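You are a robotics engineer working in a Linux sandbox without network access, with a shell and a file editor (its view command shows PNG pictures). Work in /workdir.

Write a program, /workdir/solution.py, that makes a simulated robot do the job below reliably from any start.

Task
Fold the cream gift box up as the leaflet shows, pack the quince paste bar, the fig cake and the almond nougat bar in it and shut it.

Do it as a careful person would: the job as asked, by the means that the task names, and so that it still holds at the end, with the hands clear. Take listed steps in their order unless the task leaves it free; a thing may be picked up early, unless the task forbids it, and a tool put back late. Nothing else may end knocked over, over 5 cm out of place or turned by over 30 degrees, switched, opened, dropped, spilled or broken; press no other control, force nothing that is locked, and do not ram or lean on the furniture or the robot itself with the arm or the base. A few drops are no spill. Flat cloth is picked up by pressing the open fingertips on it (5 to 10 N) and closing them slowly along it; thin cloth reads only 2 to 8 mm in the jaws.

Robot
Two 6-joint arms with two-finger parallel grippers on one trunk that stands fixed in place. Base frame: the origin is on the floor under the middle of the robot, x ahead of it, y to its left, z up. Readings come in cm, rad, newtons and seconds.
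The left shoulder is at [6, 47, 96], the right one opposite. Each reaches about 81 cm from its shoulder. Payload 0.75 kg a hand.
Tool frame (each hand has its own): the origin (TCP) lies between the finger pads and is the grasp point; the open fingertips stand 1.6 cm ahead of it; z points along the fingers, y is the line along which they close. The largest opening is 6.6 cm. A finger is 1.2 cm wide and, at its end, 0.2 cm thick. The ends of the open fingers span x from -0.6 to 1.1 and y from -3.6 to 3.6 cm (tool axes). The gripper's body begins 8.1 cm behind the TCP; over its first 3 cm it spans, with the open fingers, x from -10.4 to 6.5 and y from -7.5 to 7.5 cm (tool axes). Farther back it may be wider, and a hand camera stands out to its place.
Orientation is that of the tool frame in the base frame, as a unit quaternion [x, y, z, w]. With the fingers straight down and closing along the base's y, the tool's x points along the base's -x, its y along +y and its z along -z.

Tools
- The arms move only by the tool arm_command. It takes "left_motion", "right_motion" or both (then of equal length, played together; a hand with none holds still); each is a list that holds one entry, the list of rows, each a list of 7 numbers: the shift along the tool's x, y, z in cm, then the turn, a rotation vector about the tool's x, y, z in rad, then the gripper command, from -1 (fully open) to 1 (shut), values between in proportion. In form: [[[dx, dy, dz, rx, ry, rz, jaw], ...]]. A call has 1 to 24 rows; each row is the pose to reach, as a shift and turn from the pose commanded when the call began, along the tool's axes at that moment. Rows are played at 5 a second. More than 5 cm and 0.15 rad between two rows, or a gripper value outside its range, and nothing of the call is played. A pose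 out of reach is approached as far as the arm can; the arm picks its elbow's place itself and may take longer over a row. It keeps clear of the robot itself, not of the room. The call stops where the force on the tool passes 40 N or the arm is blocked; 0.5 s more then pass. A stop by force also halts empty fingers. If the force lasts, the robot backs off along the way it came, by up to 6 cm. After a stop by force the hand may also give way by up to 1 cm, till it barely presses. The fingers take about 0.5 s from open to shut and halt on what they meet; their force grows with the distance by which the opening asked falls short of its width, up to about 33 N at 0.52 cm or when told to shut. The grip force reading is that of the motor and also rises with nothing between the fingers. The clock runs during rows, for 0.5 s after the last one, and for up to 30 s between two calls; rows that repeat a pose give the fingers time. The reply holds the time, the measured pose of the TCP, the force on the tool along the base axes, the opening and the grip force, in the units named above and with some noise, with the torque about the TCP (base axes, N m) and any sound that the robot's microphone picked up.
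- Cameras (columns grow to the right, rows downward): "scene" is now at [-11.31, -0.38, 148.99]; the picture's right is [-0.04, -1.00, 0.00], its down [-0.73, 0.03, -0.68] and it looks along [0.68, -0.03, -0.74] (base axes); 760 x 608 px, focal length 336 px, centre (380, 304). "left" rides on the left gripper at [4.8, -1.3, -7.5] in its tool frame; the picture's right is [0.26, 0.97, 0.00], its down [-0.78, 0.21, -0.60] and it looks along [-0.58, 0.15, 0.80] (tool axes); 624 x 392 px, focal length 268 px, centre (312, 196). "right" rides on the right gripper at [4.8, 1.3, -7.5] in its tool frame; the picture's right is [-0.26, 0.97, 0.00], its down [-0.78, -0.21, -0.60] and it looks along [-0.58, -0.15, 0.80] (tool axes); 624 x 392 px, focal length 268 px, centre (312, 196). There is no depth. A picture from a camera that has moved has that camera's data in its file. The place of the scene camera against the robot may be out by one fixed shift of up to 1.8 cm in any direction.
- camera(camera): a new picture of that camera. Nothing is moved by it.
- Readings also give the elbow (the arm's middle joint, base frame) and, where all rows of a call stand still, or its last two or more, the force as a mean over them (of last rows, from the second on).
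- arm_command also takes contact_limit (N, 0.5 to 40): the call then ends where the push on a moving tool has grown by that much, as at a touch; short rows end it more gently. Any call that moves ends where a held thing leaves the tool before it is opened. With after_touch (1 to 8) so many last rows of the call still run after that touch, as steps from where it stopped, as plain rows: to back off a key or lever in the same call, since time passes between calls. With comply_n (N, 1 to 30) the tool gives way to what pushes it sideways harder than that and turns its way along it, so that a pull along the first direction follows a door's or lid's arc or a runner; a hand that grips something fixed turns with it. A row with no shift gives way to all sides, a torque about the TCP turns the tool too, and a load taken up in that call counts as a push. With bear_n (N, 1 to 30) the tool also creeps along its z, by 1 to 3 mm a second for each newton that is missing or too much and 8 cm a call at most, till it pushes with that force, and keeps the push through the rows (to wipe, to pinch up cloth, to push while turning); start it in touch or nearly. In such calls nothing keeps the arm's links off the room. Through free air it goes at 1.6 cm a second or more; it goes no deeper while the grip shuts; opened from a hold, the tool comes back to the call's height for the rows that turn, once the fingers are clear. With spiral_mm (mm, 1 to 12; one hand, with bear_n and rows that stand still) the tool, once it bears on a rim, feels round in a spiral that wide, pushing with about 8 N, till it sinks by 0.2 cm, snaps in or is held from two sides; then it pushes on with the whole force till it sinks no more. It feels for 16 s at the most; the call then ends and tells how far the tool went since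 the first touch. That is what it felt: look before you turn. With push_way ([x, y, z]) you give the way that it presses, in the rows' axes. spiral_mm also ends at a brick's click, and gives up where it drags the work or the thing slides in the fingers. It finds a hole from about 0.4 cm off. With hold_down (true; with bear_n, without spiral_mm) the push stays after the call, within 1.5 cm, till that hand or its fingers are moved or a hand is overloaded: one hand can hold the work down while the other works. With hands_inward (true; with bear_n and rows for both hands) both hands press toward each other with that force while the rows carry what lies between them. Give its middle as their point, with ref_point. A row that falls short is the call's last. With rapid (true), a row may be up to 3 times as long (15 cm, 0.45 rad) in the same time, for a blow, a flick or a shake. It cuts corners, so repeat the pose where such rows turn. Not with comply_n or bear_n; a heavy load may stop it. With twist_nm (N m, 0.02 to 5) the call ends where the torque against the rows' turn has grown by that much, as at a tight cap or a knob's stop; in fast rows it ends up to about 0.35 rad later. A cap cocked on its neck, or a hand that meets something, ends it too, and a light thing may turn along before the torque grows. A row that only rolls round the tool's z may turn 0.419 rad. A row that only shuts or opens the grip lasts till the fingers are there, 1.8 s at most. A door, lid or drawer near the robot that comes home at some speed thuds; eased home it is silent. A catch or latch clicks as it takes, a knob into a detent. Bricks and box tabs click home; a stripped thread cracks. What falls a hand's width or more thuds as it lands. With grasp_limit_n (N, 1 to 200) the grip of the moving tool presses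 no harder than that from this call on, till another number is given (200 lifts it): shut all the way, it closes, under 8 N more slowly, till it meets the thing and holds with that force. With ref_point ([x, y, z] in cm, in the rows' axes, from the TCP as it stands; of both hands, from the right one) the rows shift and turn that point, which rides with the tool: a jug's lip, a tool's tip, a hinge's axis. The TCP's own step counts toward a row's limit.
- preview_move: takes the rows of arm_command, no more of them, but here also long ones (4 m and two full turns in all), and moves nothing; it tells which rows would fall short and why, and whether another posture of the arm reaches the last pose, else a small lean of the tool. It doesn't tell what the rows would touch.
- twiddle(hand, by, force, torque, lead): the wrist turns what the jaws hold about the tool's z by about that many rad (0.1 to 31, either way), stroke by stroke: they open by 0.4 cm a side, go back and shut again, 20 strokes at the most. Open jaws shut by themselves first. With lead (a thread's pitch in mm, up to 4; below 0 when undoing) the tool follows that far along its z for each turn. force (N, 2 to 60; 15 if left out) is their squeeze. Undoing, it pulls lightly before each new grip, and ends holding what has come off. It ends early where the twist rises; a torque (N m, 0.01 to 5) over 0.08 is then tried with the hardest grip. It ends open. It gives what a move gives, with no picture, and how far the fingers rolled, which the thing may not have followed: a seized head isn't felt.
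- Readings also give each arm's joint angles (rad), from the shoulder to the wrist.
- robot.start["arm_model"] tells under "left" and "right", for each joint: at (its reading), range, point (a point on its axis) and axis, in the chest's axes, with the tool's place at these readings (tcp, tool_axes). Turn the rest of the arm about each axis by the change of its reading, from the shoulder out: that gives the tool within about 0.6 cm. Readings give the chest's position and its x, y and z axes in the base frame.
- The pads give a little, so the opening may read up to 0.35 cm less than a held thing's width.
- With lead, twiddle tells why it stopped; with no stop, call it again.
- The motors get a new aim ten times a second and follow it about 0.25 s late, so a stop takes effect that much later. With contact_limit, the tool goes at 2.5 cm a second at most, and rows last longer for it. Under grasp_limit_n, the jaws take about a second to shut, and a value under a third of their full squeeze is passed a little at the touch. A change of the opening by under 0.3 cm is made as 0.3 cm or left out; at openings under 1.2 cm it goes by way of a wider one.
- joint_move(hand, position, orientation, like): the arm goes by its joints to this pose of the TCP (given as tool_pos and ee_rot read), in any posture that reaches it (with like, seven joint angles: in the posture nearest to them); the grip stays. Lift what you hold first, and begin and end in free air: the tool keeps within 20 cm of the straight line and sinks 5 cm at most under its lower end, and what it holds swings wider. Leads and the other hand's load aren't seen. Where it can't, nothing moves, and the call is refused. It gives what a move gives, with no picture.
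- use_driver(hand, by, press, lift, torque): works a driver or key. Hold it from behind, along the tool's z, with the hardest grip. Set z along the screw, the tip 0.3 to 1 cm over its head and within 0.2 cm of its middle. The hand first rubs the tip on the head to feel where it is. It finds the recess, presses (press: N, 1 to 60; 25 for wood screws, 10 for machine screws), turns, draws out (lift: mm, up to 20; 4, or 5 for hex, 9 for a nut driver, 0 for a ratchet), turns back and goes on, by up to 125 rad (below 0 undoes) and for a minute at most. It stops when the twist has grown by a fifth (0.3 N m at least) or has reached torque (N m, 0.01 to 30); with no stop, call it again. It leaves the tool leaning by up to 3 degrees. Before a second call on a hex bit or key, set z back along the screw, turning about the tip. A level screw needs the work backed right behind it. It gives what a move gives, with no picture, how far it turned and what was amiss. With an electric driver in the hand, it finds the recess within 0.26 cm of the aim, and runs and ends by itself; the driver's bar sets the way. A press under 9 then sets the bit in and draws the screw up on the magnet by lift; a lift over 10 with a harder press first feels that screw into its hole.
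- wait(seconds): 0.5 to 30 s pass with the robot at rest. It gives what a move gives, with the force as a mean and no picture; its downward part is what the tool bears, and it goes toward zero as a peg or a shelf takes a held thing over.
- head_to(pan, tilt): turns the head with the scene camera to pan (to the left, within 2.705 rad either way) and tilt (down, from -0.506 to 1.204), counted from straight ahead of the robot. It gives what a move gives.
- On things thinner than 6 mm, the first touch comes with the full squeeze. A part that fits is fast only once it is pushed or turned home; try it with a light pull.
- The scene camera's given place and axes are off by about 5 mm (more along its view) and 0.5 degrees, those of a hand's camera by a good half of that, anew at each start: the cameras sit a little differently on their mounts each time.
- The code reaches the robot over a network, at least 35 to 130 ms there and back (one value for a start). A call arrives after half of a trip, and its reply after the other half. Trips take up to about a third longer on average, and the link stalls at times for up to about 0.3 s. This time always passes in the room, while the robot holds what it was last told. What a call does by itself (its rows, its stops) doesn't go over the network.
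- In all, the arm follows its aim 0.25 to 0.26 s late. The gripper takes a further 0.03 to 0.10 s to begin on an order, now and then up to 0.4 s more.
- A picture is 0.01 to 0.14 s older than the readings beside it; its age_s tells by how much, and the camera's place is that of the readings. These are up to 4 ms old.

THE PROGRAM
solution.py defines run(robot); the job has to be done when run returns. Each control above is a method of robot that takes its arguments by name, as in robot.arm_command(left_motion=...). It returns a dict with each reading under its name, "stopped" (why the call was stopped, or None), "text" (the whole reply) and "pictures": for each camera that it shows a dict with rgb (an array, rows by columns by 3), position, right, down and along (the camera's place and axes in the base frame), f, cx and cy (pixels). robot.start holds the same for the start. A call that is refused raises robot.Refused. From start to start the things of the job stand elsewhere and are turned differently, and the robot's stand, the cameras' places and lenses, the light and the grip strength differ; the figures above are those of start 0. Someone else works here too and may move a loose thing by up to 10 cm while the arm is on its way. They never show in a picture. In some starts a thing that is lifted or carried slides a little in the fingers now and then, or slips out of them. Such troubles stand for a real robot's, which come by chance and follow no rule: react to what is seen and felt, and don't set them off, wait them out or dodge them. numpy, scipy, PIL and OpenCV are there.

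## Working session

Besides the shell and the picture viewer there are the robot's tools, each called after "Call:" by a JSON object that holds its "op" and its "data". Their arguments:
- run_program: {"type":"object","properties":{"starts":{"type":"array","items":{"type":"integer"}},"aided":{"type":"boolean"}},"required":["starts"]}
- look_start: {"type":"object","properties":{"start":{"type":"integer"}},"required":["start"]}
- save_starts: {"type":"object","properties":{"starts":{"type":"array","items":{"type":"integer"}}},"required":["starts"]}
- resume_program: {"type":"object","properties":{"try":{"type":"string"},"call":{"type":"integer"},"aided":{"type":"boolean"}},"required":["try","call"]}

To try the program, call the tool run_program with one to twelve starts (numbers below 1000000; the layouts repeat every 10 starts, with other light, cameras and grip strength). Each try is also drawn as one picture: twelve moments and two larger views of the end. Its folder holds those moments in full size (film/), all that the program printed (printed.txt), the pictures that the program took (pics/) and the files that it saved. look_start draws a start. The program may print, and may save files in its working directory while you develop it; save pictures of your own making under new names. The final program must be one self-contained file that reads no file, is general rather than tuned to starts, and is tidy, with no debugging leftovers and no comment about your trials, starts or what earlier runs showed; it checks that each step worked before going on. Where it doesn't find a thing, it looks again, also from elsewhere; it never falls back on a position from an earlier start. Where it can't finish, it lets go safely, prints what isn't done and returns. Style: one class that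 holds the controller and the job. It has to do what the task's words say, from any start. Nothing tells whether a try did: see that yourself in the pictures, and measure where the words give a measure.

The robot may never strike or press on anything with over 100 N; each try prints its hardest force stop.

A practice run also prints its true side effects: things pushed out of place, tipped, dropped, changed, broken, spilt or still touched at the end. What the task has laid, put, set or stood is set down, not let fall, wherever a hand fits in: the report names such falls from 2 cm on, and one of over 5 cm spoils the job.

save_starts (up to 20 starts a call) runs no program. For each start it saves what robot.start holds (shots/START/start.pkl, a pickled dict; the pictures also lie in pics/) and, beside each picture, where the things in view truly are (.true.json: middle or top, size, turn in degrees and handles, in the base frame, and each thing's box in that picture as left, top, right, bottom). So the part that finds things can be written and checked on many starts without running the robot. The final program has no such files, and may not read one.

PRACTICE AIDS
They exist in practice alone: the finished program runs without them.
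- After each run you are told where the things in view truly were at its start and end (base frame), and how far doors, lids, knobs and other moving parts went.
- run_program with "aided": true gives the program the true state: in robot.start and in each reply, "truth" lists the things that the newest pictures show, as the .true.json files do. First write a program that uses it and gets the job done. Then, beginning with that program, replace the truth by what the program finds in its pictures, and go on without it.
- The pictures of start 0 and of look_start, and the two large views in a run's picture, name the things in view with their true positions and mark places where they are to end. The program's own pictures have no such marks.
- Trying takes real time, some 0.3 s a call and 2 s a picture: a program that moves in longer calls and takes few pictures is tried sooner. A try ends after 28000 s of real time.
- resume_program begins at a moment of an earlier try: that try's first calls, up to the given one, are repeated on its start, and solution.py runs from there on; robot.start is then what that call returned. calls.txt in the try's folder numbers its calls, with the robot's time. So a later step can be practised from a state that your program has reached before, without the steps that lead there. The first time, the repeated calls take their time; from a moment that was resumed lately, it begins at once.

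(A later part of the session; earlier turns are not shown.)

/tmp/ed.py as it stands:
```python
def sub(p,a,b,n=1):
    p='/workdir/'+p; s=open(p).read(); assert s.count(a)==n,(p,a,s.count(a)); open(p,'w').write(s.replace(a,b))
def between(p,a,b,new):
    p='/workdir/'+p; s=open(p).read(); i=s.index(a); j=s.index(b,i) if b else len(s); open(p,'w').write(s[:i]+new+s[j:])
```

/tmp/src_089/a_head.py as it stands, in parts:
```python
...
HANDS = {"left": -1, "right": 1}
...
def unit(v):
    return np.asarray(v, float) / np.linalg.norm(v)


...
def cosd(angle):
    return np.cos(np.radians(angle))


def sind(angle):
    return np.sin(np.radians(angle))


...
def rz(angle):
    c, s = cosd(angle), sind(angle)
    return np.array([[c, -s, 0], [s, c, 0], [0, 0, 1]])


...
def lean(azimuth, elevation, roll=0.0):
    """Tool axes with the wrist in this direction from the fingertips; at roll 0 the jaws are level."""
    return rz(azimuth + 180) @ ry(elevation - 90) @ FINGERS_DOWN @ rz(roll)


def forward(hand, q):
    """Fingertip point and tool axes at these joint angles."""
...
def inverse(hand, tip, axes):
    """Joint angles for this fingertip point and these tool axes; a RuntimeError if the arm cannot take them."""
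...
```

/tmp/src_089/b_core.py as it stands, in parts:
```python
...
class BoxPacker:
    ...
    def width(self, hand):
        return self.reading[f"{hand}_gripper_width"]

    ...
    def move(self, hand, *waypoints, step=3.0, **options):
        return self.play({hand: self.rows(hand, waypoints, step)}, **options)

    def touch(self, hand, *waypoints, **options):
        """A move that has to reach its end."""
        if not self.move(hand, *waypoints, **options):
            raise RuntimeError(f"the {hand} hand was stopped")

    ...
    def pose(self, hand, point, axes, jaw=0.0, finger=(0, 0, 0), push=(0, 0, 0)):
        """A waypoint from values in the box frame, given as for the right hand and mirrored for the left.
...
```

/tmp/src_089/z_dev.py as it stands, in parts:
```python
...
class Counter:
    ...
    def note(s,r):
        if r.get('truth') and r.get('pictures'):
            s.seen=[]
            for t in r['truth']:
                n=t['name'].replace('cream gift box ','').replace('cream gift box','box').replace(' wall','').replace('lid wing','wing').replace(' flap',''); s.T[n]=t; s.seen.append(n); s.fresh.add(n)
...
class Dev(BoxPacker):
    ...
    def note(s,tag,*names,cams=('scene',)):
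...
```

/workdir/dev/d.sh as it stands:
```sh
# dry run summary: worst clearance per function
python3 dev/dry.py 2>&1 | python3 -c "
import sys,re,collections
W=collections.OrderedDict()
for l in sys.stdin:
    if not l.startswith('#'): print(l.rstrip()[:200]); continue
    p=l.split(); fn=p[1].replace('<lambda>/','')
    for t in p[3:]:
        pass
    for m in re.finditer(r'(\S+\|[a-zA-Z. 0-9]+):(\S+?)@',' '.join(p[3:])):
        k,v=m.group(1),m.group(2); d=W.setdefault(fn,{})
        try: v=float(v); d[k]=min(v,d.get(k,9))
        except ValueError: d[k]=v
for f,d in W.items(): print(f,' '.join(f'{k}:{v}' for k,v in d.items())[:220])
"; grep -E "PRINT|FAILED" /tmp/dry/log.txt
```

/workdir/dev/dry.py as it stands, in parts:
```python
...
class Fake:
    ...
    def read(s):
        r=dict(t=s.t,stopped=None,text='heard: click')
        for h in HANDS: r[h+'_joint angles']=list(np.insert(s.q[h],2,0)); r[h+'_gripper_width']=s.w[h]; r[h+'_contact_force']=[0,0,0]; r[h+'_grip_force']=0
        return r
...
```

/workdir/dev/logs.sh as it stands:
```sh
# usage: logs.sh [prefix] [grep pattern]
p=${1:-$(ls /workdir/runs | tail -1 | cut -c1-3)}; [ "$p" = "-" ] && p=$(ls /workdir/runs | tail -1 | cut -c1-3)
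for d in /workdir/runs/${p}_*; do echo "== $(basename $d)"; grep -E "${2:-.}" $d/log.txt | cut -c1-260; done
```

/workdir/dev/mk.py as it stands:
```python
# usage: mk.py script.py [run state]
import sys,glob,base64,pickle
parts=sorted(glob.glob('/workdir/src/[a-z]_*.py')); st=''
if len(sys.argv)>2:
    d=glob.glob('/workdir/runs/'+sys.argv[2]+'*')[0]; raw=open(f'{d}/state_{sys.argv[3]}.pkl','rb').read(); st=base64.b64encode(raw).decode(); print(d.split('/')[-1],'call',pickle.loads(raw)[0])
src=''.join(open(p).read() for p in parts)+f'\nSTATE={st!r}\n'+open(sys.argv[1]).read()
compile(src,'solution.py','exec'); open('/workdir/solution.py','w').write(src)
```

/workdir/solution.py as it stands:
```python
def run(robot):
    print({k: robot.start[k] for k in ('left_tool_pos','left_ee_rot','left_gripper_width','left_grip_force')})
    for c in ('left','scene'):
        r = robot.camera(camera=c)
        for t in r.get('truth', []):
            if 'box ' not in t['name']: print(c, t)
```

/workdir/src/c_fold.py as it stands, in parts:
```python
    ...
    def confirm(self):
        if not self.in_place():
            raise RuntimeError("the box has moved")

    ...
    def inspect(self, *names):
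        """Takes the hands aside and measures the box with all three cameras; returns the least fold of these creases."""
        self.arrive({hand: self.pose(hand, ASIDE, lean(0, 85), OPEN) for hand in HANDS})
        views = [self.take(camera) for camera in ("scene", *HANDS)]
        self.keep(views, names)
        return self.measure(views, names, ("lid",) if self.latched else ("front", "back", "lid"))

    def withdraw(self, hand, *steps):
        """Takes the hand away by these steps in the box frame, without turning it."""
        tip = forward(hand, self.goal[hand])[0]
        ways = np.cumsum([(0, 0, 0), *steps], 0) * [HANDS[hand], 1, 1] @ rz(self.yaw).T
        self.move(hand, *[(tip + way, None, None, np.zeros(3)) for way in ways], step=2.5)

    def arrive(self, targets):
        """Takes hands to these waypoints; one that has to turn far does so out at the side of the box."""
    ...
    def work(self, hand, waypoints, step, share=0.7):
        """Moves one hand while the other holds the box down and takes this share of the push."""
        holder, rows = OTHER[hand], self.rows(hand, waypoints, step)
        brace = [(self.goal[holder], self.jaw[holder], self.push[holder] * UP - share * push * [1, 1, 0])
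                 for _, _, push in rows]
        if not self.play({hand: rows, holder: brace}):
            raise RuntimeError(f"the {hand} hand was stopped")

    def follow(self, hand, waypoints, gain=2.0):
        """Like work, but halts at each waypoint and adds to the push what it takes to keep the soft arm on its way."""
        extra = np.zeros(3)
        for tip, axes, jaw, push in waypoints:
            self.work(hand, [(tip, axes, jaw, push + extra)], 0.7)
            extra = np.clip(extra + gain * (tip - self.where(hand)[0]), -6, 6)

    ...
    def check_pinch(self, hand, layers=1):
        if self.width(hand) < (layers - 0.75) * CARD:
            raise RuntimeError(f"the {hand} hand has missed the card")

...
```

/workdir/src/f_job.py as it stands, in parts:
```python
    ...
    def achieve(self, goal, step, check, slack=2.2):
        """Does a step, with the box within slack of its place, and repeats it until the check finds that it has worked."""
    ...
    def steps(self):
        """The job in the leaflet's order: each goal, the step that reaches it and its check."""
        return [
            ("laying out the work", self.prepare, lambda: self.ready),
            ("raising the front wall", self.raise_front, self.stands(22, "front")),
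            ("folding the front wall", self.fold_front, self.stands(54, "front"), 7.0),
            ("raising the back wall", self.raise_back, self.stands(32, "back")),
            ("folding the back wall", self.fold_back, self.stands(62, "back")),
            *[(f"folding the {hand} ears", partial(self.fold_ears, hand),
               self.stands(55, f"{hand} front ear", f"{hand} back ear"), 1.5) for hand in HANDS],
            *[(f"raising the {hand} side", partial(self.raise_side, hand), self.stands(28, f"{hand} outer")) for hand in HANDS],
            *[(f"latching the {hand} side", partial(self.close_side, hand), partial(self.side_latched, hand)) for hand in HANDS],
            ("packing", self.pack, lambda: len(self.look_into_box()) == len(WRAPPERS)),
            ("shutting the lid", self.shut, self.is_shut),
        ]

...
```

```bash
cd /workdir && cat > src/e_shut.py <<'EOF'

    # ---------------------------------------------------------------------------------- shutting

    def on_lid(self, hand, fold, point, axes, jaw=0.0, finger=(0, 0, 0), push=(0, 0, 0)):
        """A waypoint that rides on the lid: point and axes are counted from its hinge, with the lid upright."""
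        return self.pose(hand, LID_HINGE + rx(fold) @ point, rx(fold) @ axes, jaw, rx(fold) @ finger, push)

    def on_tuck(self, hand, lid, fold, jaw=0.0, back=0.0, push=(0, 0, 0)):
        """The waypoint with the jaws astride the tuck flap, or that far back from there."""
        axes = rx(fold) @ lean(0, 24, 180)
        point = [4.8, -0.15, 11.17] + rx(fold) @ [0, 0, 1.9] - back * axes[:, 2]
        return self.on_lid(hand, lid, point, axes, jaw, push=push)

    def hold_tuck(self, hand):
        """Pinches the tuck flap, sets the lid upright by it and holds the box down."""
        lid, fold = self.folds["lid"], self.folds.get("tuck", 0.0)
        self.arrive({hand: self.on_tuck(hand, lid, fold, 4.0, 8.0)})
        self.confirm()
        self.touch(hand, self.on_tuck(hand, lid, fold, 4.0), step=1.5, settle=True)
        self.move(hand, self.on_tuck(hand, lid, fold), hold=3)
        self.note("pinched %.2f" % self.width(hand), "lid", "tuck")
        self.check_pinch(hand)
        self.move(hand, *[self.on_tuck(hand, part * lid, fold, push=-10 * (1 - part) * UP)
                          for part in np.linspace(1, 0, 7)], step=1.0)
        self.folds.update(lid=0.0, tuck=fold)
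        self.note("held", "lid", "tuck")

    def let_go_lid(self, hand):
        """Opens the jaws that hold the lid a little and draws them out to the side."""
        tip, outward = forward(hand, self.goal[hand])[0], rz(self.yaw) @ [HANDS[hand], 0, 0]
        self.move(hand, *[(tip + way * outward, None, jaw, np.zeros(3))
                          for way, jaw in ((0, 2.0), (0, 2.0), (3, 2.4), (6, 3.0), (10, 3.0))], step=1.0)

    def crease_tuck(self, hand):
        """Bends the pinched tuck flap far forward and back to where it will rest."""
        self.move(hand, *[self.on_tuck(hand, 0, fold, push=-10 * UP) for fold in range(0, 127, 9)], step=1.0)
        self.note("125", "lid", "tuck", "right wing")
        self.move(hand, *[self.on_tuck(hand, 0, fold, push=-(120 - fold) / 7 * UP) for fold in range(120, 49, -10)], step=1.0)
        self.folds["tuck"] = 50.0
        self.note("back", "lid", "tuck", "right wing")

    def fold_wing(self, hand):
        """Pushes a wing forward from behind and pinches it to the lid for a moment, so that it springs back to a right angle."""
        axes = lean(0, 20, 180)

        def at(fold, radius=3.0, force=0.0):
            along, normal = np.array([cosd(fold), -sind(fold), 0]), np.array([-sind(fold), -cosd(fold), 0])
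            point = [9.2, 0, 7.2] + radius * along - 0.3 * normal
            return self.on_lid(hand, 0, point, axes, np.clip(1.2 - point[1], 0, OPEN), FRONT, force * normal)

        self.hold_tuck(OTHER[hand])
        self.arrive({hand: at(-18, 8.0)})
        self.work(hand, [at(-30), at(-5)], 0.7)
        self.follow(hand, [at(fold, force=min(2 + fold / 20, 4.5)) for fold in range(10, 137, 14)])
        self.note("136", "lid", f"{hand} wing")
        self.work(hand, [at(155, force=4.5)] + [self.on_lid(hand, 0, [6.2, -0.15, 7.2], axes)] * 3, 0.6)
        self.log("   width", self.width(hand))
        self.check_pinch(hand, 2)
        self.let_go_lid(hand)
        self.folds[f"{hand} wing"] = 93.0
        self.note("out", "lid", f"{hand} wing", "tuck")
        if self.folds["tuck"] < 35:
            self.crease_tuck(OTHER[hand])
        self.let_go_lid(OTHER[hand])

    def shut(self):
        """Lowers the lid by its tuck flap, bent so far that it passes behind the front wall, and presses it home.

        The left hand backs the box meanwhile.
        """
        axes = rx(17) @ ry(8) @ lean(-90, 90, -90)
        across = axes[:, 1] * np.sign(axes[1, 1])

        def on_flap(lid, fold, above=0.0, force=0.0):
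            point = rx(lid) @ [0, 0, 11.17] + rx(lid + fold) @ [0, 0.2 + above, 2.8]
            normal = rx(lid) @ [0, 1, 0]
            jaw = np.clip((0.5 - point @ normal) / (across @ normal), 0.0, OPEN)
            return self.pose("right", LID_HINGE + point, axes, jaw, FRONT, -force * unit(point + 1.5 * UP))

        def on_top(lid, force=0.0):
            return self.pose("right", LID_HINGE + rx(lid) @ [0, 0.3, 7.8], axes, OPEN, -FRONT, -force * UP)

        def behind(gap):
            return self.pose("left", np.array([0.0, 6.25 + gap, 4.2]), lean(35, 30))

        lid, fold = self.folds["lid"], self.folds["tuck"]
        self.arrive({"left": self.pose("left", np.array([15.0, 9.0, 8.0]), lean(35, 30)), "right": on_flap(lid, fold, 5.0)})
        self.confirm()
        self.touch("left", behind(2.0), behind(0.0), step=1.5, settle=True)
        self.touch("right", on_flap(lid, fold, 0.8), step=1.5, settle=True)
        self.note("near", "lid", "tuck")
        self.work("right", [on_flap(a, f, 0, 1) for a, f in np.linspace((lid, fold), (max(lid, 38), 72), 7)], 0.8)
        self.note("38", "lid", "tuck", "left wing", "right wing")
        self.work("right", [on_flap(a, f, 0, p) for a, f, p in np.linspace((max(lid, 38), 72, 1), (46, 120, 6.5), 9)], 0.8)
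        self.note("bent", "lid", "tuck", "left wing", "right wing")
        self.work("right", [on_flap(a, 120, 0, 6.5) for a in range(46, 62, 3)], 0.8)
        self.note("61", "lid", "tuck")
        self.work("right", [on_flap(a, 120, 0, 6.5) for a in range(62, 71, 2)], 0.8)
        self.note("70", "lid", "tuck")
        self.work("right", [on_top(71)], 0.4)
        self.note("on top", "lid", "tuck")
        self.work("right", [on_top(80, 4), on_top(90, 4)], 0.4)
        self.note("90", "lid", "tuck")
        self.move("right", on_top(90, 18), hold=2)
        self.note("home", "lid", "tuck")
        self.withdraw("right", (0, 0, 3), (0, 0, 6))
        self.withdraw("left", (2, 2, 0), (14, 0, 6))
        self.folds.update(lid=90.0, tuck=90.0)
        self.note("free", "lid", "tuck", "left wing", "right wing")

    def wing_folded(self, hand):
        self.inspect("lid", "tuck")
        return f"{hand} wing" in self.folds

    def is_shut(self):
        self.inspect("lid", "tuck")
        return self.folds["lid"] > 83 and self.folds["tuck"] > 76
EOF
python3 - <<'EOF'
exec(open('/tmp/ed.py').read())
sub('src/f_job.py','''            ("shutting the lid"''','''            *[(f"folding the {hand} wing", partial(self.fold_wing, hand), partial(self.wing_folded, hand)) for hand in ("right", "left")],
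            ("shutting the lid"''')
EOF
cat > dev/shut.py <<'EOF'
def script(b):
    b.ready=True; b.inspect('lid')
    for st in b.steps()[-3:]:
        b.achieve(st[0],st[1],(lambda c=st[2]: c() or 1))
EOF
python3 dev/mk.py dev/shut.py 084_start37 packing; FAR=62.5 sh dev/d.sh
```

```text
084_start37 call 488
shutting the lid: a joint of the left arm is at its limit
dry ok, calls 102 time 140
fold_wing/hold_tuck L.f-|tuck:-0.9 L.f+|tuck:-0.8 R.f+|tuck:-0.7 R.f-|tuck:0.3
achieve/fold_wing L.f-|tuck:-0.9 L.f+|tuck:0.6 R.f-|right wing:-0.4 R.f+|right wing:-0.8 R.f+|lid:-0.7 R.f-|lid:0.4 R.f+|tuck:-0.7 R.f-|tuck:0.3 L.f+|left wing:-0.4 L.f-|left wing:-0.8 L.f-|lid:-0.7 L.f+|lid:0.4
fold_wing/follow L.f-|tuck:-0.9 R.f-|right wing:0.4 L.f+|tuck:0.6 R.f+|right wing:0.5 R.f+|lid:0.6 R.f+|tuck:-0.7 R.f-|tuck:0.3 L.f+|left wing:0.4 L.f-|left wing:0.5 L.f-|lid:0.6
fold_wing/let_go_lid R.f+|right wing:0.2 R.f+|lid:0.2 L.f-|tuck:0.3 L.f-|left wing:0.2 L.f-|lid:0.2 R.f+|tuck:0.3 R.f-|right wing:0.5
fold_wing/crease_tuck L.f-|tuck:-0.6 L.f+|tuck:0.6 L.f+|left wing:0.7
hold_tuck/touch R.f-|right wing:0.1
shut/arrive R.f+|tuck:0.6
```

```bash
cd /workdir && cat > /tmp/ik.py <<'EOF'
exec(open('/workdir/src/a_head.py').read().split('class BoxPacker')[0])
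np.set_printoptions(precision=2,suppress=True,linewidth=200)
def pose(hand,point,axes,o=np.array([37.5,0,74.]),yaw=-90):
    flip = rz(yaw) @ np.diag([HANDS[hand], 1.0, 1.0])
    return o+flip@point, flip@axes@np.diag([1.0,HANDS[hand],1.0])
for az in (20,30,40):
  for el in (25,35,45):
    for roll in (0,180,90,-90):
        out=[]
        for p in ((0,6.3,4.2),(15,9,8),(22,-3,15)):
            try: out.append(str(inverse('left',*pose('left',np.array(p,float),lean(az,el,roll)))))
            except RuntimeError as e: out.append(str(e)[-12:])
        print(az,el,roll,*out)
EOF
python3 /tmp/ik.py; cat dev/hand.py | head -60
```

```text
20 25 0 [ 0.57  1.05  1.17  1.33  1.14 -2.12] [ 0.28  0.85  1.44  1.19  1.33 -2.26] [ 0.19  0.38  2.07  1.17  1.33 -2.44]
20 25 180 [0.57 1.06 1.17 1.33 1.14 1.01] [0.28 0.87 1.43 1.19 1.34 0.87] [0.18 0.4  2.07 1.17 1.33 0.68]
20 25 90 [ 0.57  1.07  1.14  1.33  1.15 -0.54] [ 0.28  0.87  1.41  1.19  1.34 -0.68] [ 0.19  0.4   2.06  1.17  1.33 -0.87]
20 25 -90 [0.57 1.05 1.19 1.34 1.14 2.58] [0.28 0.85 1.46 1.2  1.33 2.44] [0.18 0.38 2.09 1.17 1.33 2.26]
20 35 0 [ 0.61  0.99  1.17  1.14  1.06 -1.96] [ 0.32  0.78  1.45  1.05  1.23 -2.15] [ 0.24  0.29  2.07  1.05  1.22 -2.3 ]
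20 35 180 [0.6  1.   1.17 1.15 1.06 1.17] [0.31 0.79 1.45 1.05 1.23 0.98] [0.23 0.31 2.07 1.05 1.22 0.82]
20 35 90 [ 0.6   1.01  1.14  1.14  1.06 -0.38] [ 0.32  0.8   1.43  1.05  1.23 -0.58] [ 0.24  0.31  2.05  1.05  1.22 -0.73]
20 35 -90 [0.61 0.98 1.19 1.15 1.05 2.73] [0.32 0.78 1.47 1.06 1.22 2.55] [0.24 0.29 2.08 1.05 1.21 2.4 ]
20 45 0 [ 0.65  0.95  1.13  0.92  1.01 -1.76] [ 0.37  0.72  1.45  0.89  1.14 -2.01] [ 0.31  0.22  2.05  0.9   1.12 -2.13]
20 45 180 [0.64 0.96 1.14 0.93 1.01 1.36] [0.36 0.73 1.45 0.89 1.14 1.12] [0.3  0.23 2.06 0.9  1.12 0.99]
20 45 90 [ 0.65  0.97  1.11  0.92  1.02 -0.19] [ 0.37  0.74  1.43  0.89  1.15 -0.44] [ 0.31  0.24  2.04  0.9   1.12 -0.57]
20 45 -90 [0.65 0.94 1.16 0.93 1.   2.93] [0.37 0.72 1.47 0.89 1.14 2.69] [0.31 0.22 2.07 0.91 1.11 2.57]
30 25 0 at its limit [ 0.29  0.95  1.23  1.09  1.5  -2.21] [ 0.21  0.45  1.93  1.05  1.45 -2.43]
30 25 180 at its limit [0.29 0.96 1.22 1.08 1.5  0.92] [0.2  0.47 1.93 1.05 1.45 0.7 ]
30 25 90 at its limit [ 0.29  0.97  1.21  1.08  1.5  -0.64] [ 0.21  0.47  1.92  1.05  1.45 -0.86]
30 25 -90 [0.56 1.17 0.93 1.2  1.33 2.67] [0.29 0.95 1.25 1.08 1.49 2.48] [0.2  0.46 1.95 1.05 1.45 2.27]
30 35 0 [ 0.6   1.1   0.92  1.03  1.26 -1.92] [ 0.33  0.87  1.27  0.96  1.39 -2.14] [ 0.26  0.37  1.94  0.95  1.34 -2.32]
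30 35 180 [0.59 1.12 0.92 1.03 1.26 1.21] [0.32 0.88 1.27 0.95 1.39 0.99] [0.25 0.38 1.94 0.94 1.34 0.81]
30 35 90 [ 0.6   1.13  0.89  1.03  1.27 -0.34] [ 0.33  0.89  1.25  0.95  1.4  -0.57] [ 0.26  0.38  1.93  0.95  1.34 -0.75]
30 35 -90 [0.6  1.09 0.96 1.04 1.25 2.77] [0.32 0.86 1.29 0.96 1.39 2.55] [0.25 0.37 1.96 0.95 1.34 2.38]
30 45 0 [ 0.64  1.06  0.92  0.85  1.21 -1.79] [ 0.38  0.8   1.3   0.81  1.3  -2.05] [ 0.32  0.29  1.94  0.82  1.24 -2.19]
30 45 180 [0.63 1.06 0.92 0.85 1.21 1.34] [0.37 0.81 1.29 0.81 1.3  1.08] [0.31 0.3  1.95 0.82 1.24 0.94]
30 45 90 [ 0.64  1.08  0.89  0.85  1.22 -0.21] [ 0.37  0.82  1.27  0.81  1.31 -0.48] [ 0.32  0.31  1.93  0.82  1.24 -0.62]
30 45 -90 [0.64 1.04 0.95 0.86 1.19 2.9 ] [0.37 0.79 1.32 0.81 1.29 2.65] [0.31 0.29 1.96 0.82 1.24 2.51]
40 25 0 is too short [ 0.31  1.06  0.99  1.01  1.68 -2.17] [ 0.24  0.53  1.79  0.95  1.57 -2.43]
40 25 180 is too short [0.31 1.08 0.98 1.   1.68 0.96] [0.24 0.54 1.79 0.95 1.57 0.7 ]
40 25 90 is too short [ 0.31  1.08  0.96  1.01  1.68 -0.59] [ 0.24  0.54  1.78  0.95  1.57 -0.85]
40 25 -90 is too short [0.31 1.06 1.01 1.   1.67 2.52] [0.24 0.53 1.81 0.95 1.57 2.27]
40 35 0 at its limit [ 0.35  0.97  1.06  0.88  1.57 -2.14] [ 0.28  0.44  1.82  0.85  1.46 -2.35]
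40 35 180 at its limit [0.34 0.99 1.05 0.87 1.57 0.99] [0.28 0.45 1.81 0.85 1.46 0.78]
40 35 90 is too short [ 0.34  0.99  1.03  0.88  1.58 -0.56] [ 0.28  0.45  1.8   0.85  1.46 -0.78]
40 35 -90 at its limit [0.34 0.96 1.08 0.87 1.56 2.55] [0.28 0.44 1.83 0.85 1.46 2.35]
40 45 0 at its limit [ 0.39  0.89  1.12  0.74  1.46 -2.09] [ 0.34  0.36  1.84  0.74  1.36 -2.25]
40 45 180 at its limit [0.38 0.9  1.11 0.74 1.47 1.04] [0.33 0.37 1.83 0.74 1.36 0.88]
40 45 90 at its limit [ 0.39  0.91  1.09  0.74  1.47 -0.52] [ 0.34  0.37  1.82  0.74  1.36 -0.68]
40 45 -90 at its limit [0.38 0.88 1.14 0.74 1.46 2.6 ] [0.33 0.35 1.85 0.74 1.35 2.45]
# shape of a hand in its tool frame (convex parts), clearances and drawings; needs a_head names in globals
import numpy as np, itertools, functools
from scipy.spatial import ConvexHull
def boxpts(x,y,z): return np.array(list(itertools.product(x,y,z)),float)
@functools.lru_cache(None)
def parts(jaw,side=1):
    out={}
    for s in (-1,1):
        out['f%s'%('+' if s>0 else '-')]=np.concatenate([boxpts((-0.16,0.88),(s*jaw/2,s*(jaw/2+0.2)),(1.6,)),boxpts((-2.0,2.3),(s*jaw/2,s*(jaw/2+2.2)),(-4.6,)),boxpts((-1.8,2.0),(s*jaw/2,s*(jaw/2+2.8)),(-8.1,))])
    out['rail']=boxpts((-2.8,2.5),(-7.5,7.5),(-8.1,-10.5))
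    out['cam']=np.concatenate([boxpts((4.0,6.5),(side*0.2,side*2.4),(-7.2,-9)),boxpts((2,),(0,side*1.5),(-9,-10.5))])
    out['d405']=np.concatenate([boxpts((-10.4,-6),(-2.3,2.3),(-9.5,-14)),boxpts((-2.5,),(-2,2),(-9.5,-12))])
    out['body']=boxpts((-2.8,2.5),(-3.5,3.5),(-10.5,-22))
    res={}
    for n,P in out.items():
        H=ConvexHull(P); E=set()
        for s in H.simplices: E|={tuple(sorted(p)) for p in itertools.combinations(s,2)}
        S=np.concatenate([np.linspace(P[a],P[b],max(2,int(np.linalg.norm(P[a]-P[b])/0.8))) for a,b in E])
        res[n]=(P,np.unique(H.equations.round(6),axis=0),S)
    return res
def panel_grid(outline):
    lo,hi=outline.min(0),outline.max(0); g=np.array([(u,v,0.15) for u in np.arange(lo[0],hi[0],0.5) for v in np.arange(lo[1],hi[1],0.5)])
    c=np.float32(outline[:,:2]); g=g[[cv2.pointPolygonTest(c,(float(p[0]),float(p[1])),False)>0 for p in g]]
    return np.concatenate([g.reshape(-1,3),outline]+[np.linspace(a,b,int(np.linalg.norm(a-b)/0.3)+2) for a,b in zip(outline,np.roll(outline,1,0))])
GRID={n:panel_grid(p[3]) for n,p in PANELS.items()}
def sdist(eq,pts): return (pts@eq[:,:3].T+eq[:,3]).max(1).min()
def clearances(hands,origin,yaw,folds,far=66):
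    out={}; fr=panel_frames(folds); W={n:origin+(g@fr[n][0].T+fr[n][1])@rz(yaw).T for n,g in GRID.items()}
    world={}
    for h,(tip,R,jaw) in hands.items():
        ps=parts(round(float(jaw),1),HANDS[h]); loc={n:(w-tip)@R+TIP for n,w in W.items()}
        for n,(P,eq,S) in ps.items():
            S=tip+(S-TIP)@R.T; world[h,n]=S; k=h[0].upper()+'.'+n
            out[k,'table']=S[:,2].min()-origin[2]
            out[k,'platform']=np.maximum(S[:,0]-19.5,S[:,2]-83).min(); out[k,'leaflet']=(far+0.25*(S[:,2]-origin[2])-S[:,0]).min()
            for m,l in loc.items(): out[k,m]=sdist(eq,l)-0.15
    if len(hands)==2:
        for a,b_ in (('left','right'),('right','left')):
            tip,R,jaw=hands[a]
            for n,(P,eq,S) in parts(round(float(jaw),1),HANDS[a]).items():
                for m in parts(6.6):
                    key=('L.'+n,'R.'+m) if a=='left' else ('L.'+m,'R.'+n)
                    out[key]=min(out.get(key,99),sdist(eq,(world[b_,m]-tip)@R+TIP))
    return out
def tight(c,limit=0.8): return {k:round(float(v),1) for k,v in sorted(c.items(),key=lambda x:x[1]) if v<(limit if k[1][:2]!='R.' else limit+1)}
def draw(hands,origin,yaw,folds,label='',S=7):
    ims=[]; fr=panel_frames(folds)
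    for ax,c in (((0,1),(0,4)),((0,2),(0,15)),((1,2),(2,15))):
        im=np.full((40*S,56*S if ax[0]==0 else 44*S,3),255,np.uint8); px=lambda P:np.int32(np.c_[(P[:,ax[0]]-c[0])*S+im.shape[1]/2,-(P[:,ax[1]]-c[1])*S+im.shape[0]/2])
        for n,p in PANELS.items(): cv2.polylines(im,[px(p[3]@fr[n][0].T+fr[n][1])],True,(0,140,0),1,cv2.LINE_AA)
        for h,(tip,R,jaw) in hands.items():
            for n,(P,_,_) in parts(round(float(jaw),1),HANDS[h]).items(): cv2.polylines(im,[cv2.convexHull(px((tip+(P-TIP)@R.T-origin)@rz(yaw)))],True,(200,0,0) if h=='left' else (0,0,220),1,cv2.LINE_AA)
        cv2.rectangle(im,(0,0),(im.shape[1]-1,im.shape[0]-1),(0,0,0)); ims.append(im)
    cv2.putText(ims[0],label,(4,14),0,0.5,(0,0,0)); return np.hstack(ims)
```

```bash
cd /workdir && python3 - <<'EOF'
exec(open('/tmp/ed.py').read())
sub('src/e_shut.py','''            return self.pose("left", np.array([0.0, 6.25 + gap, 4.2]), lean(35, 30))
''','''            return self.pose("left", np.array([3.0, 6.2, 4.2]) + gap * np.array([1.0, 0.4, 0.3]), lean(22, 28, 180))
''')
sub('src/e_shut.py','''self.pose("left", np.array([15.0, 9.0, 8.0]), lean(35, 30))''','behind(12.0)')
sub('src/e_shut.py','behind(2.0), behind(0.0)','behind(0.0)')
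sub('src/e_shut.py','rx(lid) @ [0, 0, 11.17] + rx(lid + fold) @ [0, 0.2 + above, 2.8]','rx(lid) @ [-3.0, 0, 11.17] + rx(lid + fold) @ [0, 0.2 + above, 2.8]')
sub('src/e_shut.py','-force * unit(point + 1.5 * UP))','-force * unit(point + [3.0, 0, 1.5]))')
sub('src/e_shut.py','rx(lid) @ [0, 0.3, 7.8]','rx(lid) @ [-3.0, 0.3, 7.8]')
sub('src/e_shut.py','''self.withdraw("left", (2, 2, 0), (14, 0, 6))''','''self.move("left", behind(12.0))''')
EOF
python3 dev/mk.py dev/shut.py 084_start37 packing; FAR=62.5 sh dev/d.sh; python3 dev/dry.py 2>&1 | grep -E "shut" | cut -c1-220
```

```text
084_start37 call 488
shutting the lid: the right arm is too short
dry ok, calls 97 time 130
fold_wing/hold_tuck L.f-|tuck:-0.9 L.f+|tuck:-0.8 R.f+|tuck:-0.7 R.f-|tuck:0.3
achieve/fold_wing L.f-|tuck:-0.9 L.f+|tuck:0.6 R.f-|right wing:-0.4 R.f+|right wing:-0.8 R.f+|lid:-0.7 R.f-|lid:0.4 R.f+|tuck:-0.7 R.f-|tuck:0.3 L.f+|left wing:-0.4 L.f-|left wing:-0.8 L.f-|lid:-0.7 L.f+|lid:0.4
fold_wing/follow L.f-|tuck:-0.9 R.f-|right wing:0.4 L.f+|tuck:0.6 R.f+|right wing:0.5 R.f+|lid:0.6 R.f+|tuck:-0.7 R.f-|tuck:0.3 L.f+|left wing:0.4 L.f-|left wing:0.5 L.f-|lid:0.6
fold_wing/let_go_lid R.f+|right wing:0.2 R.f+|lid:0.2 L.f-|tuck:0.3 L.f-|left wing:0.2 L.f-|lid:0.2 R.f+|tuck:0.3 R.f-|right wing:0.5
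fold_wing/crease_tuck L.f-|tuck:-0.6 L.f+|tuck:0.6 L.f+|left wing:0.7
hold_tuck/touch R.f-|right wing:0.1
shutting the lid: the right arm is too short
```

```bash
cd /workdir && python3 - <<'EOF'
exec(open('/tmp/ed.py').read())
sub('src/e_shut.py','axes = rx(17) @ ry(8) @ lean(-90, 90, -90)','axes = rx(17) @ ry(22) @ lean(-90, 90, -90)')
sub('src/e_shut.py','on_flap(lid, fold, 5.0)','on_flap(lid, fold, 4.0)')
EOF
python3 dev/mk.py dev/shut.py 084_start37 packing; FAR=62.5 python3 dev/dry.py 2>&1 | grep -E "shut|dry|ROW" | cut -c1-220;  FAR=62.5 OFF='[2,2]' python3 dev/dry.py 2>&1 | grep -E "^shut|dry|ROW|JOINT" | cut -c1-220
```

```text
084_start37 call 488
#586 shut/arrive 8 R.f-|tuck:0.2@3 R.f+|tuck:-0.1@5
#587 shut/touch 9 L.f+|left wing:-0.1@8 L.f+|lid:-0.3@8 L.d405|table:-0.1@8 L.f+|back:-0.2@8 L.f-|lid:0.2@8 L.f-|back:0.1@8
#588 shut/touch 2 L.d405|table:-0.1@1 R.f+|tuck:0.2@1
#592 achieve/shut 13 L.f+|lid:-0.3@1 L.f+|back:-0.2@1 L.f+|left wing:-0.1@1 L.d405|table:-0.1@1 R.f+|tuck:0.1@1 L.f-|back:0.1@1
#596 achieve/shut 9 L.f+|lid:-0.3@1 L.f+|back:-0.2@1 L.f+|left wing:-0.1@1 L.d405|table:-0.1@1 L.f-|back:0.1@1 L.f-|lid:0.2@1
#600 achieve/shut 6 L.f+|lid:-0.3@1 L.f+|back:-0.2@1 L.f+|left wing:-0.1@1 L.d405|table:-0.1@1 L.f-|back:0.1@1 L.f-|lid:0.2@1
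#604 achieve/shut 5 L.f+|lid:-0.3@1 L.f+|back:-0.2@1 L.f+|left wing:-0.1@1 L.d405|table:-0.1@1 L.f-|back:0.1@1 L.f-|lid:0.2@1
#608 achieve/shut 7 L.f+|lid:-0.3@1 L.f+|back:-0.2@1 L.f+|left wing:-0.1@1 L.d405|table:-0.1@1 L.f-|back:0.1@1 L.f-|lid:0.2@1
#612 achieve/shut 8 L.f+|lid:-0.3@1 L.f+|back:-0.2@1 L.f+|left wing:-0.1@1 L.d405|table:-0.1@1 L.f-|back:0.1@1 L.f-|lid:0.2@1
#616 achieve/shut 3 L.d405|table:-0.1@1
#620 shut/withdraw 9 L.d405|table:-0.1@1
dry ok, calls 140 time 164
dry ok, calls 151 time 176
```

```bash
cd /workdir && python3 - <<'EOF'
exec(open('/tmp/ed.py').read())
sub('src/e_shut.py','lean(22, 28, 180)','lean(26, 25)')
sub('src/e_shut.py','''        def on_flap(lid, fold, above=0.0, force=0.0):
            point = rx(lid) @ [-3.0, 0, 11.17] + rx(lid + fold) @ [0, 0.2 + above, 2.8]''','''        def on_flap(lid, fold, above=0.0, force=0.0, u=-3.0):
            point = rx(lid) @ [u, 0, 11.17] + rx(lid + fold) @ [0, 0.2 + above, 2.8]''')
sub('src/e_shut.py','on_flap(lid, fold, 4.0)','on_flap(lid, fold, 4.0, u=16.0)')
sub('src/e_shut.py','''self.touch("right", on_flap(lid, fold, 0.8), step=1.5, settle=True)''','''self.touch("right", on_flap(lid, fold, 4.0), on_flap(lid, fold, 0.8), step=2.0, settle=True)''')
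EOF
python3 dev/mk.py dev/shut.py 084_start37 packing; FAR=62.5 python3 dev/dry.py 2>&1 | grep -E "shut|dry|ROW" | cut -c1-220;  FAR=62.5 OFF='[2,2]' python3 dev/dry.py 2>&1 | grep -E "^shut|dry|ROW|JOINT" | cut -c1-220; FAR=62.5 OFF='[2,-2]' python3 dev/dry.py 2>&1 | grep -E "^shut|dry|ROW|JOINT" | cut -c1-220
```

```text
084_start37 call 488
#586 shut/touch 9 L.f-|lid:-0.1@8 L.f-|back:-0.1@8 L.f+|back:0.1@8 L.f-|left wing:0.3@8 L.f+|lid:0.2@8 L.d405|lid:0.6@8
#587 shut/touch 12 L.d405|lid:0.6@1 R.f+|tuck:0.2@11
#591 achieve/shut 13 L.f-|back:-0.1@1 L.f-|lid:-0.1@1 R.f+|tuck:0.1@1 L.f+|back:0.1@1 L.f+|lid:0.2@1 L.f-|left wing:0.3@1
#595 achieve/shut 9 L.f-|back:-0.1@1 L.f-|lid:-0.1@1 L.f+|back:0.1@1 L.f+|lid:0.2@1 L.f-|left wing:0.3@1 L.d405|lid:0.6@1
#599 achieve/shut 6 L.f-|back:-0.1@1 L.f-|lid:-0.1@1 L.f+|back:0.1@1 L.f+|lid:0.2@1 L.f-|left wing:0.3@1 R.rail|tuck:-0.1@3
#603 achieve/shut 5 L.f-|back:-0.1@1 L.f-|lid:-0.1@1 L.f+|back:0.1@1 L.f+|lid:0.2@1 L.f-|left wing:0.3@1 R.rail|tuck:0.4@1
#607 achieve/shut 7 L.f-|back:-0.1@1 L.f-|lid:-0.1@1 L.f+|back:0.1@1 L.f+|lid:0.2@1 L.f-|left wing:0.3@1 R.f+|front:0.6@1
#611 achieve/shut 8 L.f-|back:-0.1@1 L.f-|lid:-0.1@1 L.f+|back:0.1@1 L.f+|lid:0.2@1 L.f-|left wing:0.3@1 L.d405|lid:0.6@1
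#615 achieve/shut 3 L.d405|lid:0.6@1
#619 shut/withdraw 9 L.d405|lid:0.6@1
dry ok, calls 138 time 159
dry ok, calls 149 time 170
dry ok, calls 149 time 170
```

Call:
{"op": "resume_program", "data": {"try": "084_start37", "call": 488, "aided": true}}

```text
start 37: the program ran to its end; ended at 913 s after 115 calls; force stops 0; side effects: none; picture: runs/089_start37/film.png
truly, at the start (base frame, cm): cream gift box middle [37.3, -10.1, 74.1], turned -60.0 degrees; quince paste bar middle [36.7, 33.9, 75.0], turned -105.0 degrees; cream gift box inside top [37.7, -9.9, 74.3], turned -60.0 degrees; fig cake middle [46.9, 31.6, 75.0], turned 27.0 degrees; almond nougat bar middle [30.0, -37.4, 75.0], turned -171.0 degrees; cream gift box front wall middle [30.1, -14.3, 74.1], turned to 0.0 degrees (shut 90.0, open 0.0); cream gift box right front ear middle [36.4, -25.0, 74.1], turned to -0.0 degrees (shut 90.0, open 0.0); cream gift box left front ear middle [23.9, -3.4, 74.1], turned to -0.0 degrees (shut 90.0, open 0.0); cream gift box back wall middle [44.6, -5.8, 74.1], turned to -0.0 degrees (shut 90.0, open 0.0); cream gift box right outer wall middle [43.8, -21.3, 74.1], turned to -0.0 degrees (shut 90.0, open 0.0); cream gift box left outer wall middle [30.8, 1.2, 74.1], turned to -0.0 degrees (shut 90.0, open 0.0); cream gift box left inner wall middle [27.8, 6.3, 74.1], turned to 0.0 degrees (shut 90.0, open 0.0); cream gift box right wall top middle [45.3, -23.9, 74.1], turned to 0.0 degrees (shut 90.0, open 0.0); cream gift box left wall top middle [29.3, 3.8, 74.1], turned to 0.0 degrees (shut 90.0, open 0.0); cream gift box right back ear middle [50.7, -16.7, 74.1], turned to 0.0 degrees (shut 90.0, open 0.0); cream gift box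 left back ear middle [38.2, 4.9, 74.1], turned to 0.0 degrees (shut 90.0, open 0.0)
truly, at the end (base frame, cm): cream gift box middle [35.4, -0.2, 74.1], turned -92.0 degrees; quince paste bar middle [35.7, 5.0, 75.3], turned 178.0 degrees; cream gift box inside top [35.8, -0.2, 74.3], turned -92.0 degrees; fig cake middle [35.7, 0.1, 75.3], turned -1.0 degrees; almond nougat bar middle [35.2, -5.4, 75.3], turned 179.0 degrees; cream gift box left lid wing middle [36.1, 8.9, 82.5], turned to 93.4 degrees (shut 90.0, open 0.0); cream gift box right lid wing middle [35.6, -9.4, 82.5], turned to 90.5 degrees (shut 90.0, open 0.0); cream gift box left wall top middle [35.8, 9.8, 79.4], turned to 93.5 degrees (shut 90.0, open 0.0); cream gift box right wall top middle [35.1, -10.2, 79.4], turned to 92.8 degrees (shut 90.0, open 0.0); cream gift box left outer wall middle [35.8, 10.2, 76.8], turned to 89.5 degrees (shut 90.0, open 0.0); cream gift box left inner wall middle [35.7, 9.5, 76.8], turned to 85.7 degrees (shut 90.0, open 0.0); cream gift box right outer wall middle [35.1, -10.5, 76.8], turned to 89.5 degrees (shut 90.0, open 0.0); cream gift box right inner wall middle [35.1, -9.8, 76.8], turned to 86.4 degrees (shut 90.0, open 0.0); cream gift box tuck flap middle [31.7, -0.1, 86.9], turned to 73.9 degrees (shut 90.0, open 0.0); cream gift box lid middle [37.4, -0.2, 83.7], turned to 39.5 degrees (shut 90.0, open 0.0); cream gift box back wall middle [41.1, -0.3, 76.8], turned to 91.4 degrees (shut 90.0, open 0.0)
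truly, parts that move: cream gift box front wall turns from 90 (shut) to 0 (open) degrees: 0 at the start, 0 to 137.6 on the way, 89.3 at the end; cream gift box right front ear turns from 90 (shut) to 0 (open) degrees: -0 at the start, -2.3 to 153.6 on the way, 89.5 at the end; cream gift box left front ear turns from 90 (shut) to 0 (open) degrees: -0 at the start, -2.7 to 153.8 on the way, 89.5 at the end; cream gift box back wall turns from 90 (shut) to 0 (open) degrees: -0 at the start, -0 to 91.5 on the way, 91.4 at the end; cream gift box right outer wall turns from 90 (shut) to 0 (open) degrees: -0 at the start, -0.1 to 90.5 on the way, 89.5 at the end; cream gift box left outer wall turns from 90 (shut) to 0 (open) degrees: -0 at the start, -0.6 to 90.6 on the way, 89.5 at the end; cream gift box left inner wall turns from 90 (shut) to 0 (open) degrees: 0 at the start, 0 to 111.2 on the way, 85.7 at the end; cream gift box right wall top turns from 90 (shut) to 0 (open) degrees: 0 at the start, 0 to 98.3 on the way, 92.8 at the end
```

```bash
cd /workdir && sh dev/logs.sh - | cut -c1-190
```

```text
== 089_start37
#494 744s    INSPECT at [36.8 -0.7] err [-0.41 -0.39] -0.8 front:88/? back:88/? lid:6/?
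#502 758s    pinched 0.18 lid:6 tuck:0 box [37.2, -0.3, 74.1] -91.0 F [-3 -5  3] [ 0  0 -1]
#504 760s    held lid:1 tuck:0 box [37.2, -0.3, 74.1] -91.0 F [-2 -4 12] [ 0  0 -1]
#520 784s    136 lid:0 Rwing:143 box [36.9, -0.1, 74.2] -93.0 F [-3 -1 12] [ 6 -7  3]
#521 785s    width 0.51
#523 788s    out lid:1 Rwing:91 tuck:1 box [37.3, -0.2, 74.2] -91.0 F [ 0  1 12] [-2  7 -6]
#526 795s    125 lid:7 tuck:120 Rwing:91 box [38.1, -0.3, 74.2] -93.0 F [-4 -4 13] [-2  4 -4]
#528 799s    back lid:7 tuck:44 Rwing:91 box [38.2, -0.4, 74.1] -93.0 F [ 0 -1  2] [-1  3 -4]
#536 812s    INSPECT at [37.8 -0.8] err [-0.44 -0.44] -0.4 front:88/? back:88/? lid:10/? tuck:48/?
#536 812s MARK folding_right_wing
#544 828s    pinched 0.19 lid:6 tuck:54 box [38.2, -0.4, 74.1] -93.0 F [ 1  3 -1] [ 5 -2  4]
#546 830s    held lid:-1 tuck:53 box [38.1, -0.4, 74.2] -92.0 F [ 1  3 -1] [ 5 -4 10]
#562 854s    136 lid:-1 Lwing:145 box [37.9, -0.4, 74.2] -91.0 F [-5 -7  2] [ 2  1 11]
#563 855s    width 0.54
#565 859s    out lid:-1 Lwing:93 tuck:53 box [38.2, -0.4, 74.2] -93.0 F [ 2  7 -6] [ 0  0 10]
#573 872s    INSPECT at [37.8 -1.1] err [-0.44 -0.71] -0.3 front:88/? back:88/? lid:5/? tuck:47/?
#573 872s MARK folding_left_wing
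#580 886s    near lid:4 tuck:53 box [38.2, -0.5, 74.1] -92.0 F [-5 -8  3] [-9  6  0]
#582 889s    38 lid:33 tuck:81 Lwing:93 Rwing:90 box [38.2, -0.5, 74.1] -92.0 F [-2 -5  3] [0 0 5]
#584 892s    bent lid:43 tuck:122 Lwing:93 Rwing:90 box [38.2, -0.5, 74.1] -92.0 F [1 4 0] [ 2 -4  7]
#586 894s    61 lid:48 tuck:130 box [38.1, -0.5, 74.1] -92.0 F [ 4 10  0] [-2  0  8]
#588 896s    70 lid:54 tuck:130 box [38.1, -0.5, 74.1] -92.0 F [0 5 1] [ 1 -2  9]
#590 898s    on top lid:52 tuck:108 box [35.7, -0.2, 74.1] -92.0 F [0 0 1] [-8  5  1]
#592 900s    90 lid:70 tuck:108 box [35.7, -0.1, 74.1] -92.0 F [0 0 0] [ 8  0 24]
#594 902s    home lid:70 tuck:109 box [35.7, -0.1, 74.1] -92.0 F [0 0 1] [ 4  0 35]
#597 906s    free lid:40 tuck:74 Lwing:93 Rwing:90 box [35.4, -0.2, 74.1] -92.0 F [ 0  1 -4] [-1  0 -4]
#603 913s    INSPECT at [34.7 -0.6] err [-0.75 -0.37] -0.1 front:88/? back:88/91 lid:42/40 tuck:76/74
#603 913s MARK shutting_lid
```

```bash
cd /workdir && python3 - <<'EOF'
exec(open('/tmp/ed.py').read())
between('src/e_shut.py','''        self.work("right", [on_flap(a, f, 0, 1)''','''        self.work("right", [on_top(80, 4)''','''        self.work("right", [on_flap(a, f, 0, 1) for a, f in np.linspace((lid, fold), (max(lid, 38), 72), 7)], 0.8)
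        self.note("38", "lid", "tuck", "left wing", "right wing")
        self.follow("right", [on_flap(a, f, 0, p) for a, f, p in np.linspace((max(lid, 38), 72, 2), (50, 116, 5.3), 6)])
        self.note("bent", "lid", "tuck", "left wing", "right wing")
        self.follow("right", [on_flap(a, 116, 0, 5.3) for a in range(52, 62, 3)])
        self.note("61", "lid", "tuck")
        self.follow("right", [on_flap(a, 116, 0, 5.3) for a in range(64, 71, 3)])
        self.note("70", "lid", "tuck")
        self.work("right", [on_top(71, 1.5)], 0.4)
        self.note("on top", "lid", "tuck")
''')
sub('src/e_shut.py','[0, 0.2 + above, 2.8]','[0, 0.2 + above, 3.0]')
sub('src/e_shut.py','(0.5 - point @ normal)','(0.2 - point @ normal)')
EOF
cat > dev/shut2.py <<'EOF'
def script(b):
    b.ready=True; b.VERB=True
    for st in b.steps()[-1:]:
        b.achieve(st[0],st[1],(lambda c=st[2]: c() or 1))
EOF
python3 dev/mk.py dev/shut2.py 089_start37 folding_left_wing
```

```text
089_start37 call 573
```

Call:
{"op": "resume_program", "data": {"try": "089_start37", "call": 573, "aided": true}}

```text
start 37: the program ran to its end; ended at 918 s after 42 calls; force stops 0; side effects: none; picture: runs/090_start37/film.png
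truly, at the start (base frame, cm): cream gift box middle [37.3, -10.1, 74.1], turned -60.0 degrees; quince paste bar middle [36.7, 33.9, 75.0], turned -105.0 degrees; cream gift box inside top [37.7, -9.9, 74.3], turned -60.0 degrees; fig cake middle [46.9, 31.6, 75.0], turned 27.0 degrees; almond nougat bar middle [30.0, -37.4, 75.0], turned -171.0 degrees; cream gift box front wall middle [30.1, -14.3, 74.1], turned to 0.0 degrees (shut 90.0, open 0.0); cream gift box right front ear middle [36.4, -25.0, 74.1], turned to -0.0 degrees (shut 90.0, open 0.0); cream gift box left front ear middle [23.9, -3.4, 74.1], turned to -0.0 degrees (shut 90.0, open 0.0); cream gift box back wall middle [44.6, -5.8, 74.1], turned to -0.0 degrees (shut 90.0, open 0.0); cream gift box right outer wall middle [43.8, -21.3, 74.1], turned to -0.0 degrees (shut 90.0, open 0.0); cream gift box left outer wall middle [30.8, 1.2, 74.1], turned to -0.0 degrees (shut 90.0, open 0.0); cream gift box left inner wall middle [27.8, 6.3, 74.1], turned to 0.0 degrees (shut 90.0, open 0.0); cream gift box right wall top middle [45.3, -23.9, 74.1], turned to 0.0 degrees (shut 90.0, open 0.0); cream gift box left wall top middle [29.3, 3.8, 74.1], turned to 0.0 degrees (shut 90.0, open 0.0); cream gift box right back ear middle [50.7, -16.7, 74.1], turned to 0.0 degrees (shut 90.0, open 0.0); cream gift box left back ear middle [38.2, 4.9, 74.1], turned to 0.0 degrees (shut 90.0, open 0.0)
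truly, at the end (base frame, cm): cream gift box left wall top middle [36.5, 9.7, 79.4], turned to 93.5 degrees (shut 90.0, open 0.0); cream gift box right wall top middle [36.8, -10.4, 79.4], turned to 92.8 degrees (shut 90.0, open 0.0); cream gift box left outer wall middle [36.5, 10.0, 76.8], turned to 89.5 degrees (shut 90.0, open 0.0); cream gift box left lid wing middle [36.5, 8.7, 77.3], turned to 93.4 degrees (shut 90.0, open 0.0); cream gift box left inner wall middle [36.5, 9.3, 76.8], turned to 85.7 degrees (shut 90.0, open 0.0); cream gift box right outer wall middle [36.8, -10.7, 76.8], turned to 89.5 degrees (shut 90.0, open 0.0); cream gift box right lid wing middle [36.8, -9.5, 77.3], turned to 90.5 degrees (shut 90.0, open 0.0); cream gift box right inner wall middle [36.8, -10.0, 76.8], turned to 86.4 degrees (shut 90.0, open 0.0); cream gift box lid middle [36.7, -0.3, 79.2], turned to 90.9 degrees (shut 90.0, open 0.0); cream gift box front wall middle [30.9, -0.4, 76.8], turned to 89.0 degrees (shut 90.0, open 0.0); cream gift box tuck flap middle [31.2, -0.4, 76.7], turned to 88.6 degrees (shut 90.0, open 0.0); cream gift box back wall middle [42.4, -0.3, 76.8], turned to 91.4 degrees (shut 90.0, open 0.0)
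truly, parts that move: cream gift box front wall turns from 90 (shut) to 0 (open) degrees: 0 at the start, 0 to 137.6 on the way, 89 at the end; cream gift box right front ear turns from 90 (shut) to 0 (open) degrees: -0 at the start, -2.3 to 153.6 on the way, 89.5 at the end; cream gift box left front ear turns from 90 (shut) to 0 (open) degrees: -0 at the start, -2.7 to 153.8 on the way, 89.5 at the end; cream gift box back wall turns from 90 (shut) to 0 (open) degrees: -0 at the start, -0 to 91.4 on the way, 91.4 at the end; cream gift box right outer wall turns from 90 (shut) to 0 (open) degrees: -0 at the start, -0.1 to 90.5 on the way, 89.5 at the end; cream gift box left outer wall turns from 90 (shut) to 0 (open) degrees: -0 at the start, -0.6 to 90.6 on the way, 89.5 at the end; cream gift box left inner wall turns from 90 (shut) to 0 (open) degrees: 0 at the start, 0 to 111.2 on the way, 85.7 at the end; cream gift box right wall top turns from 90 (shut) to 0 (open) degrees: 0 at the start, 0 to 98.3 on the way, 92.8 at the end
```

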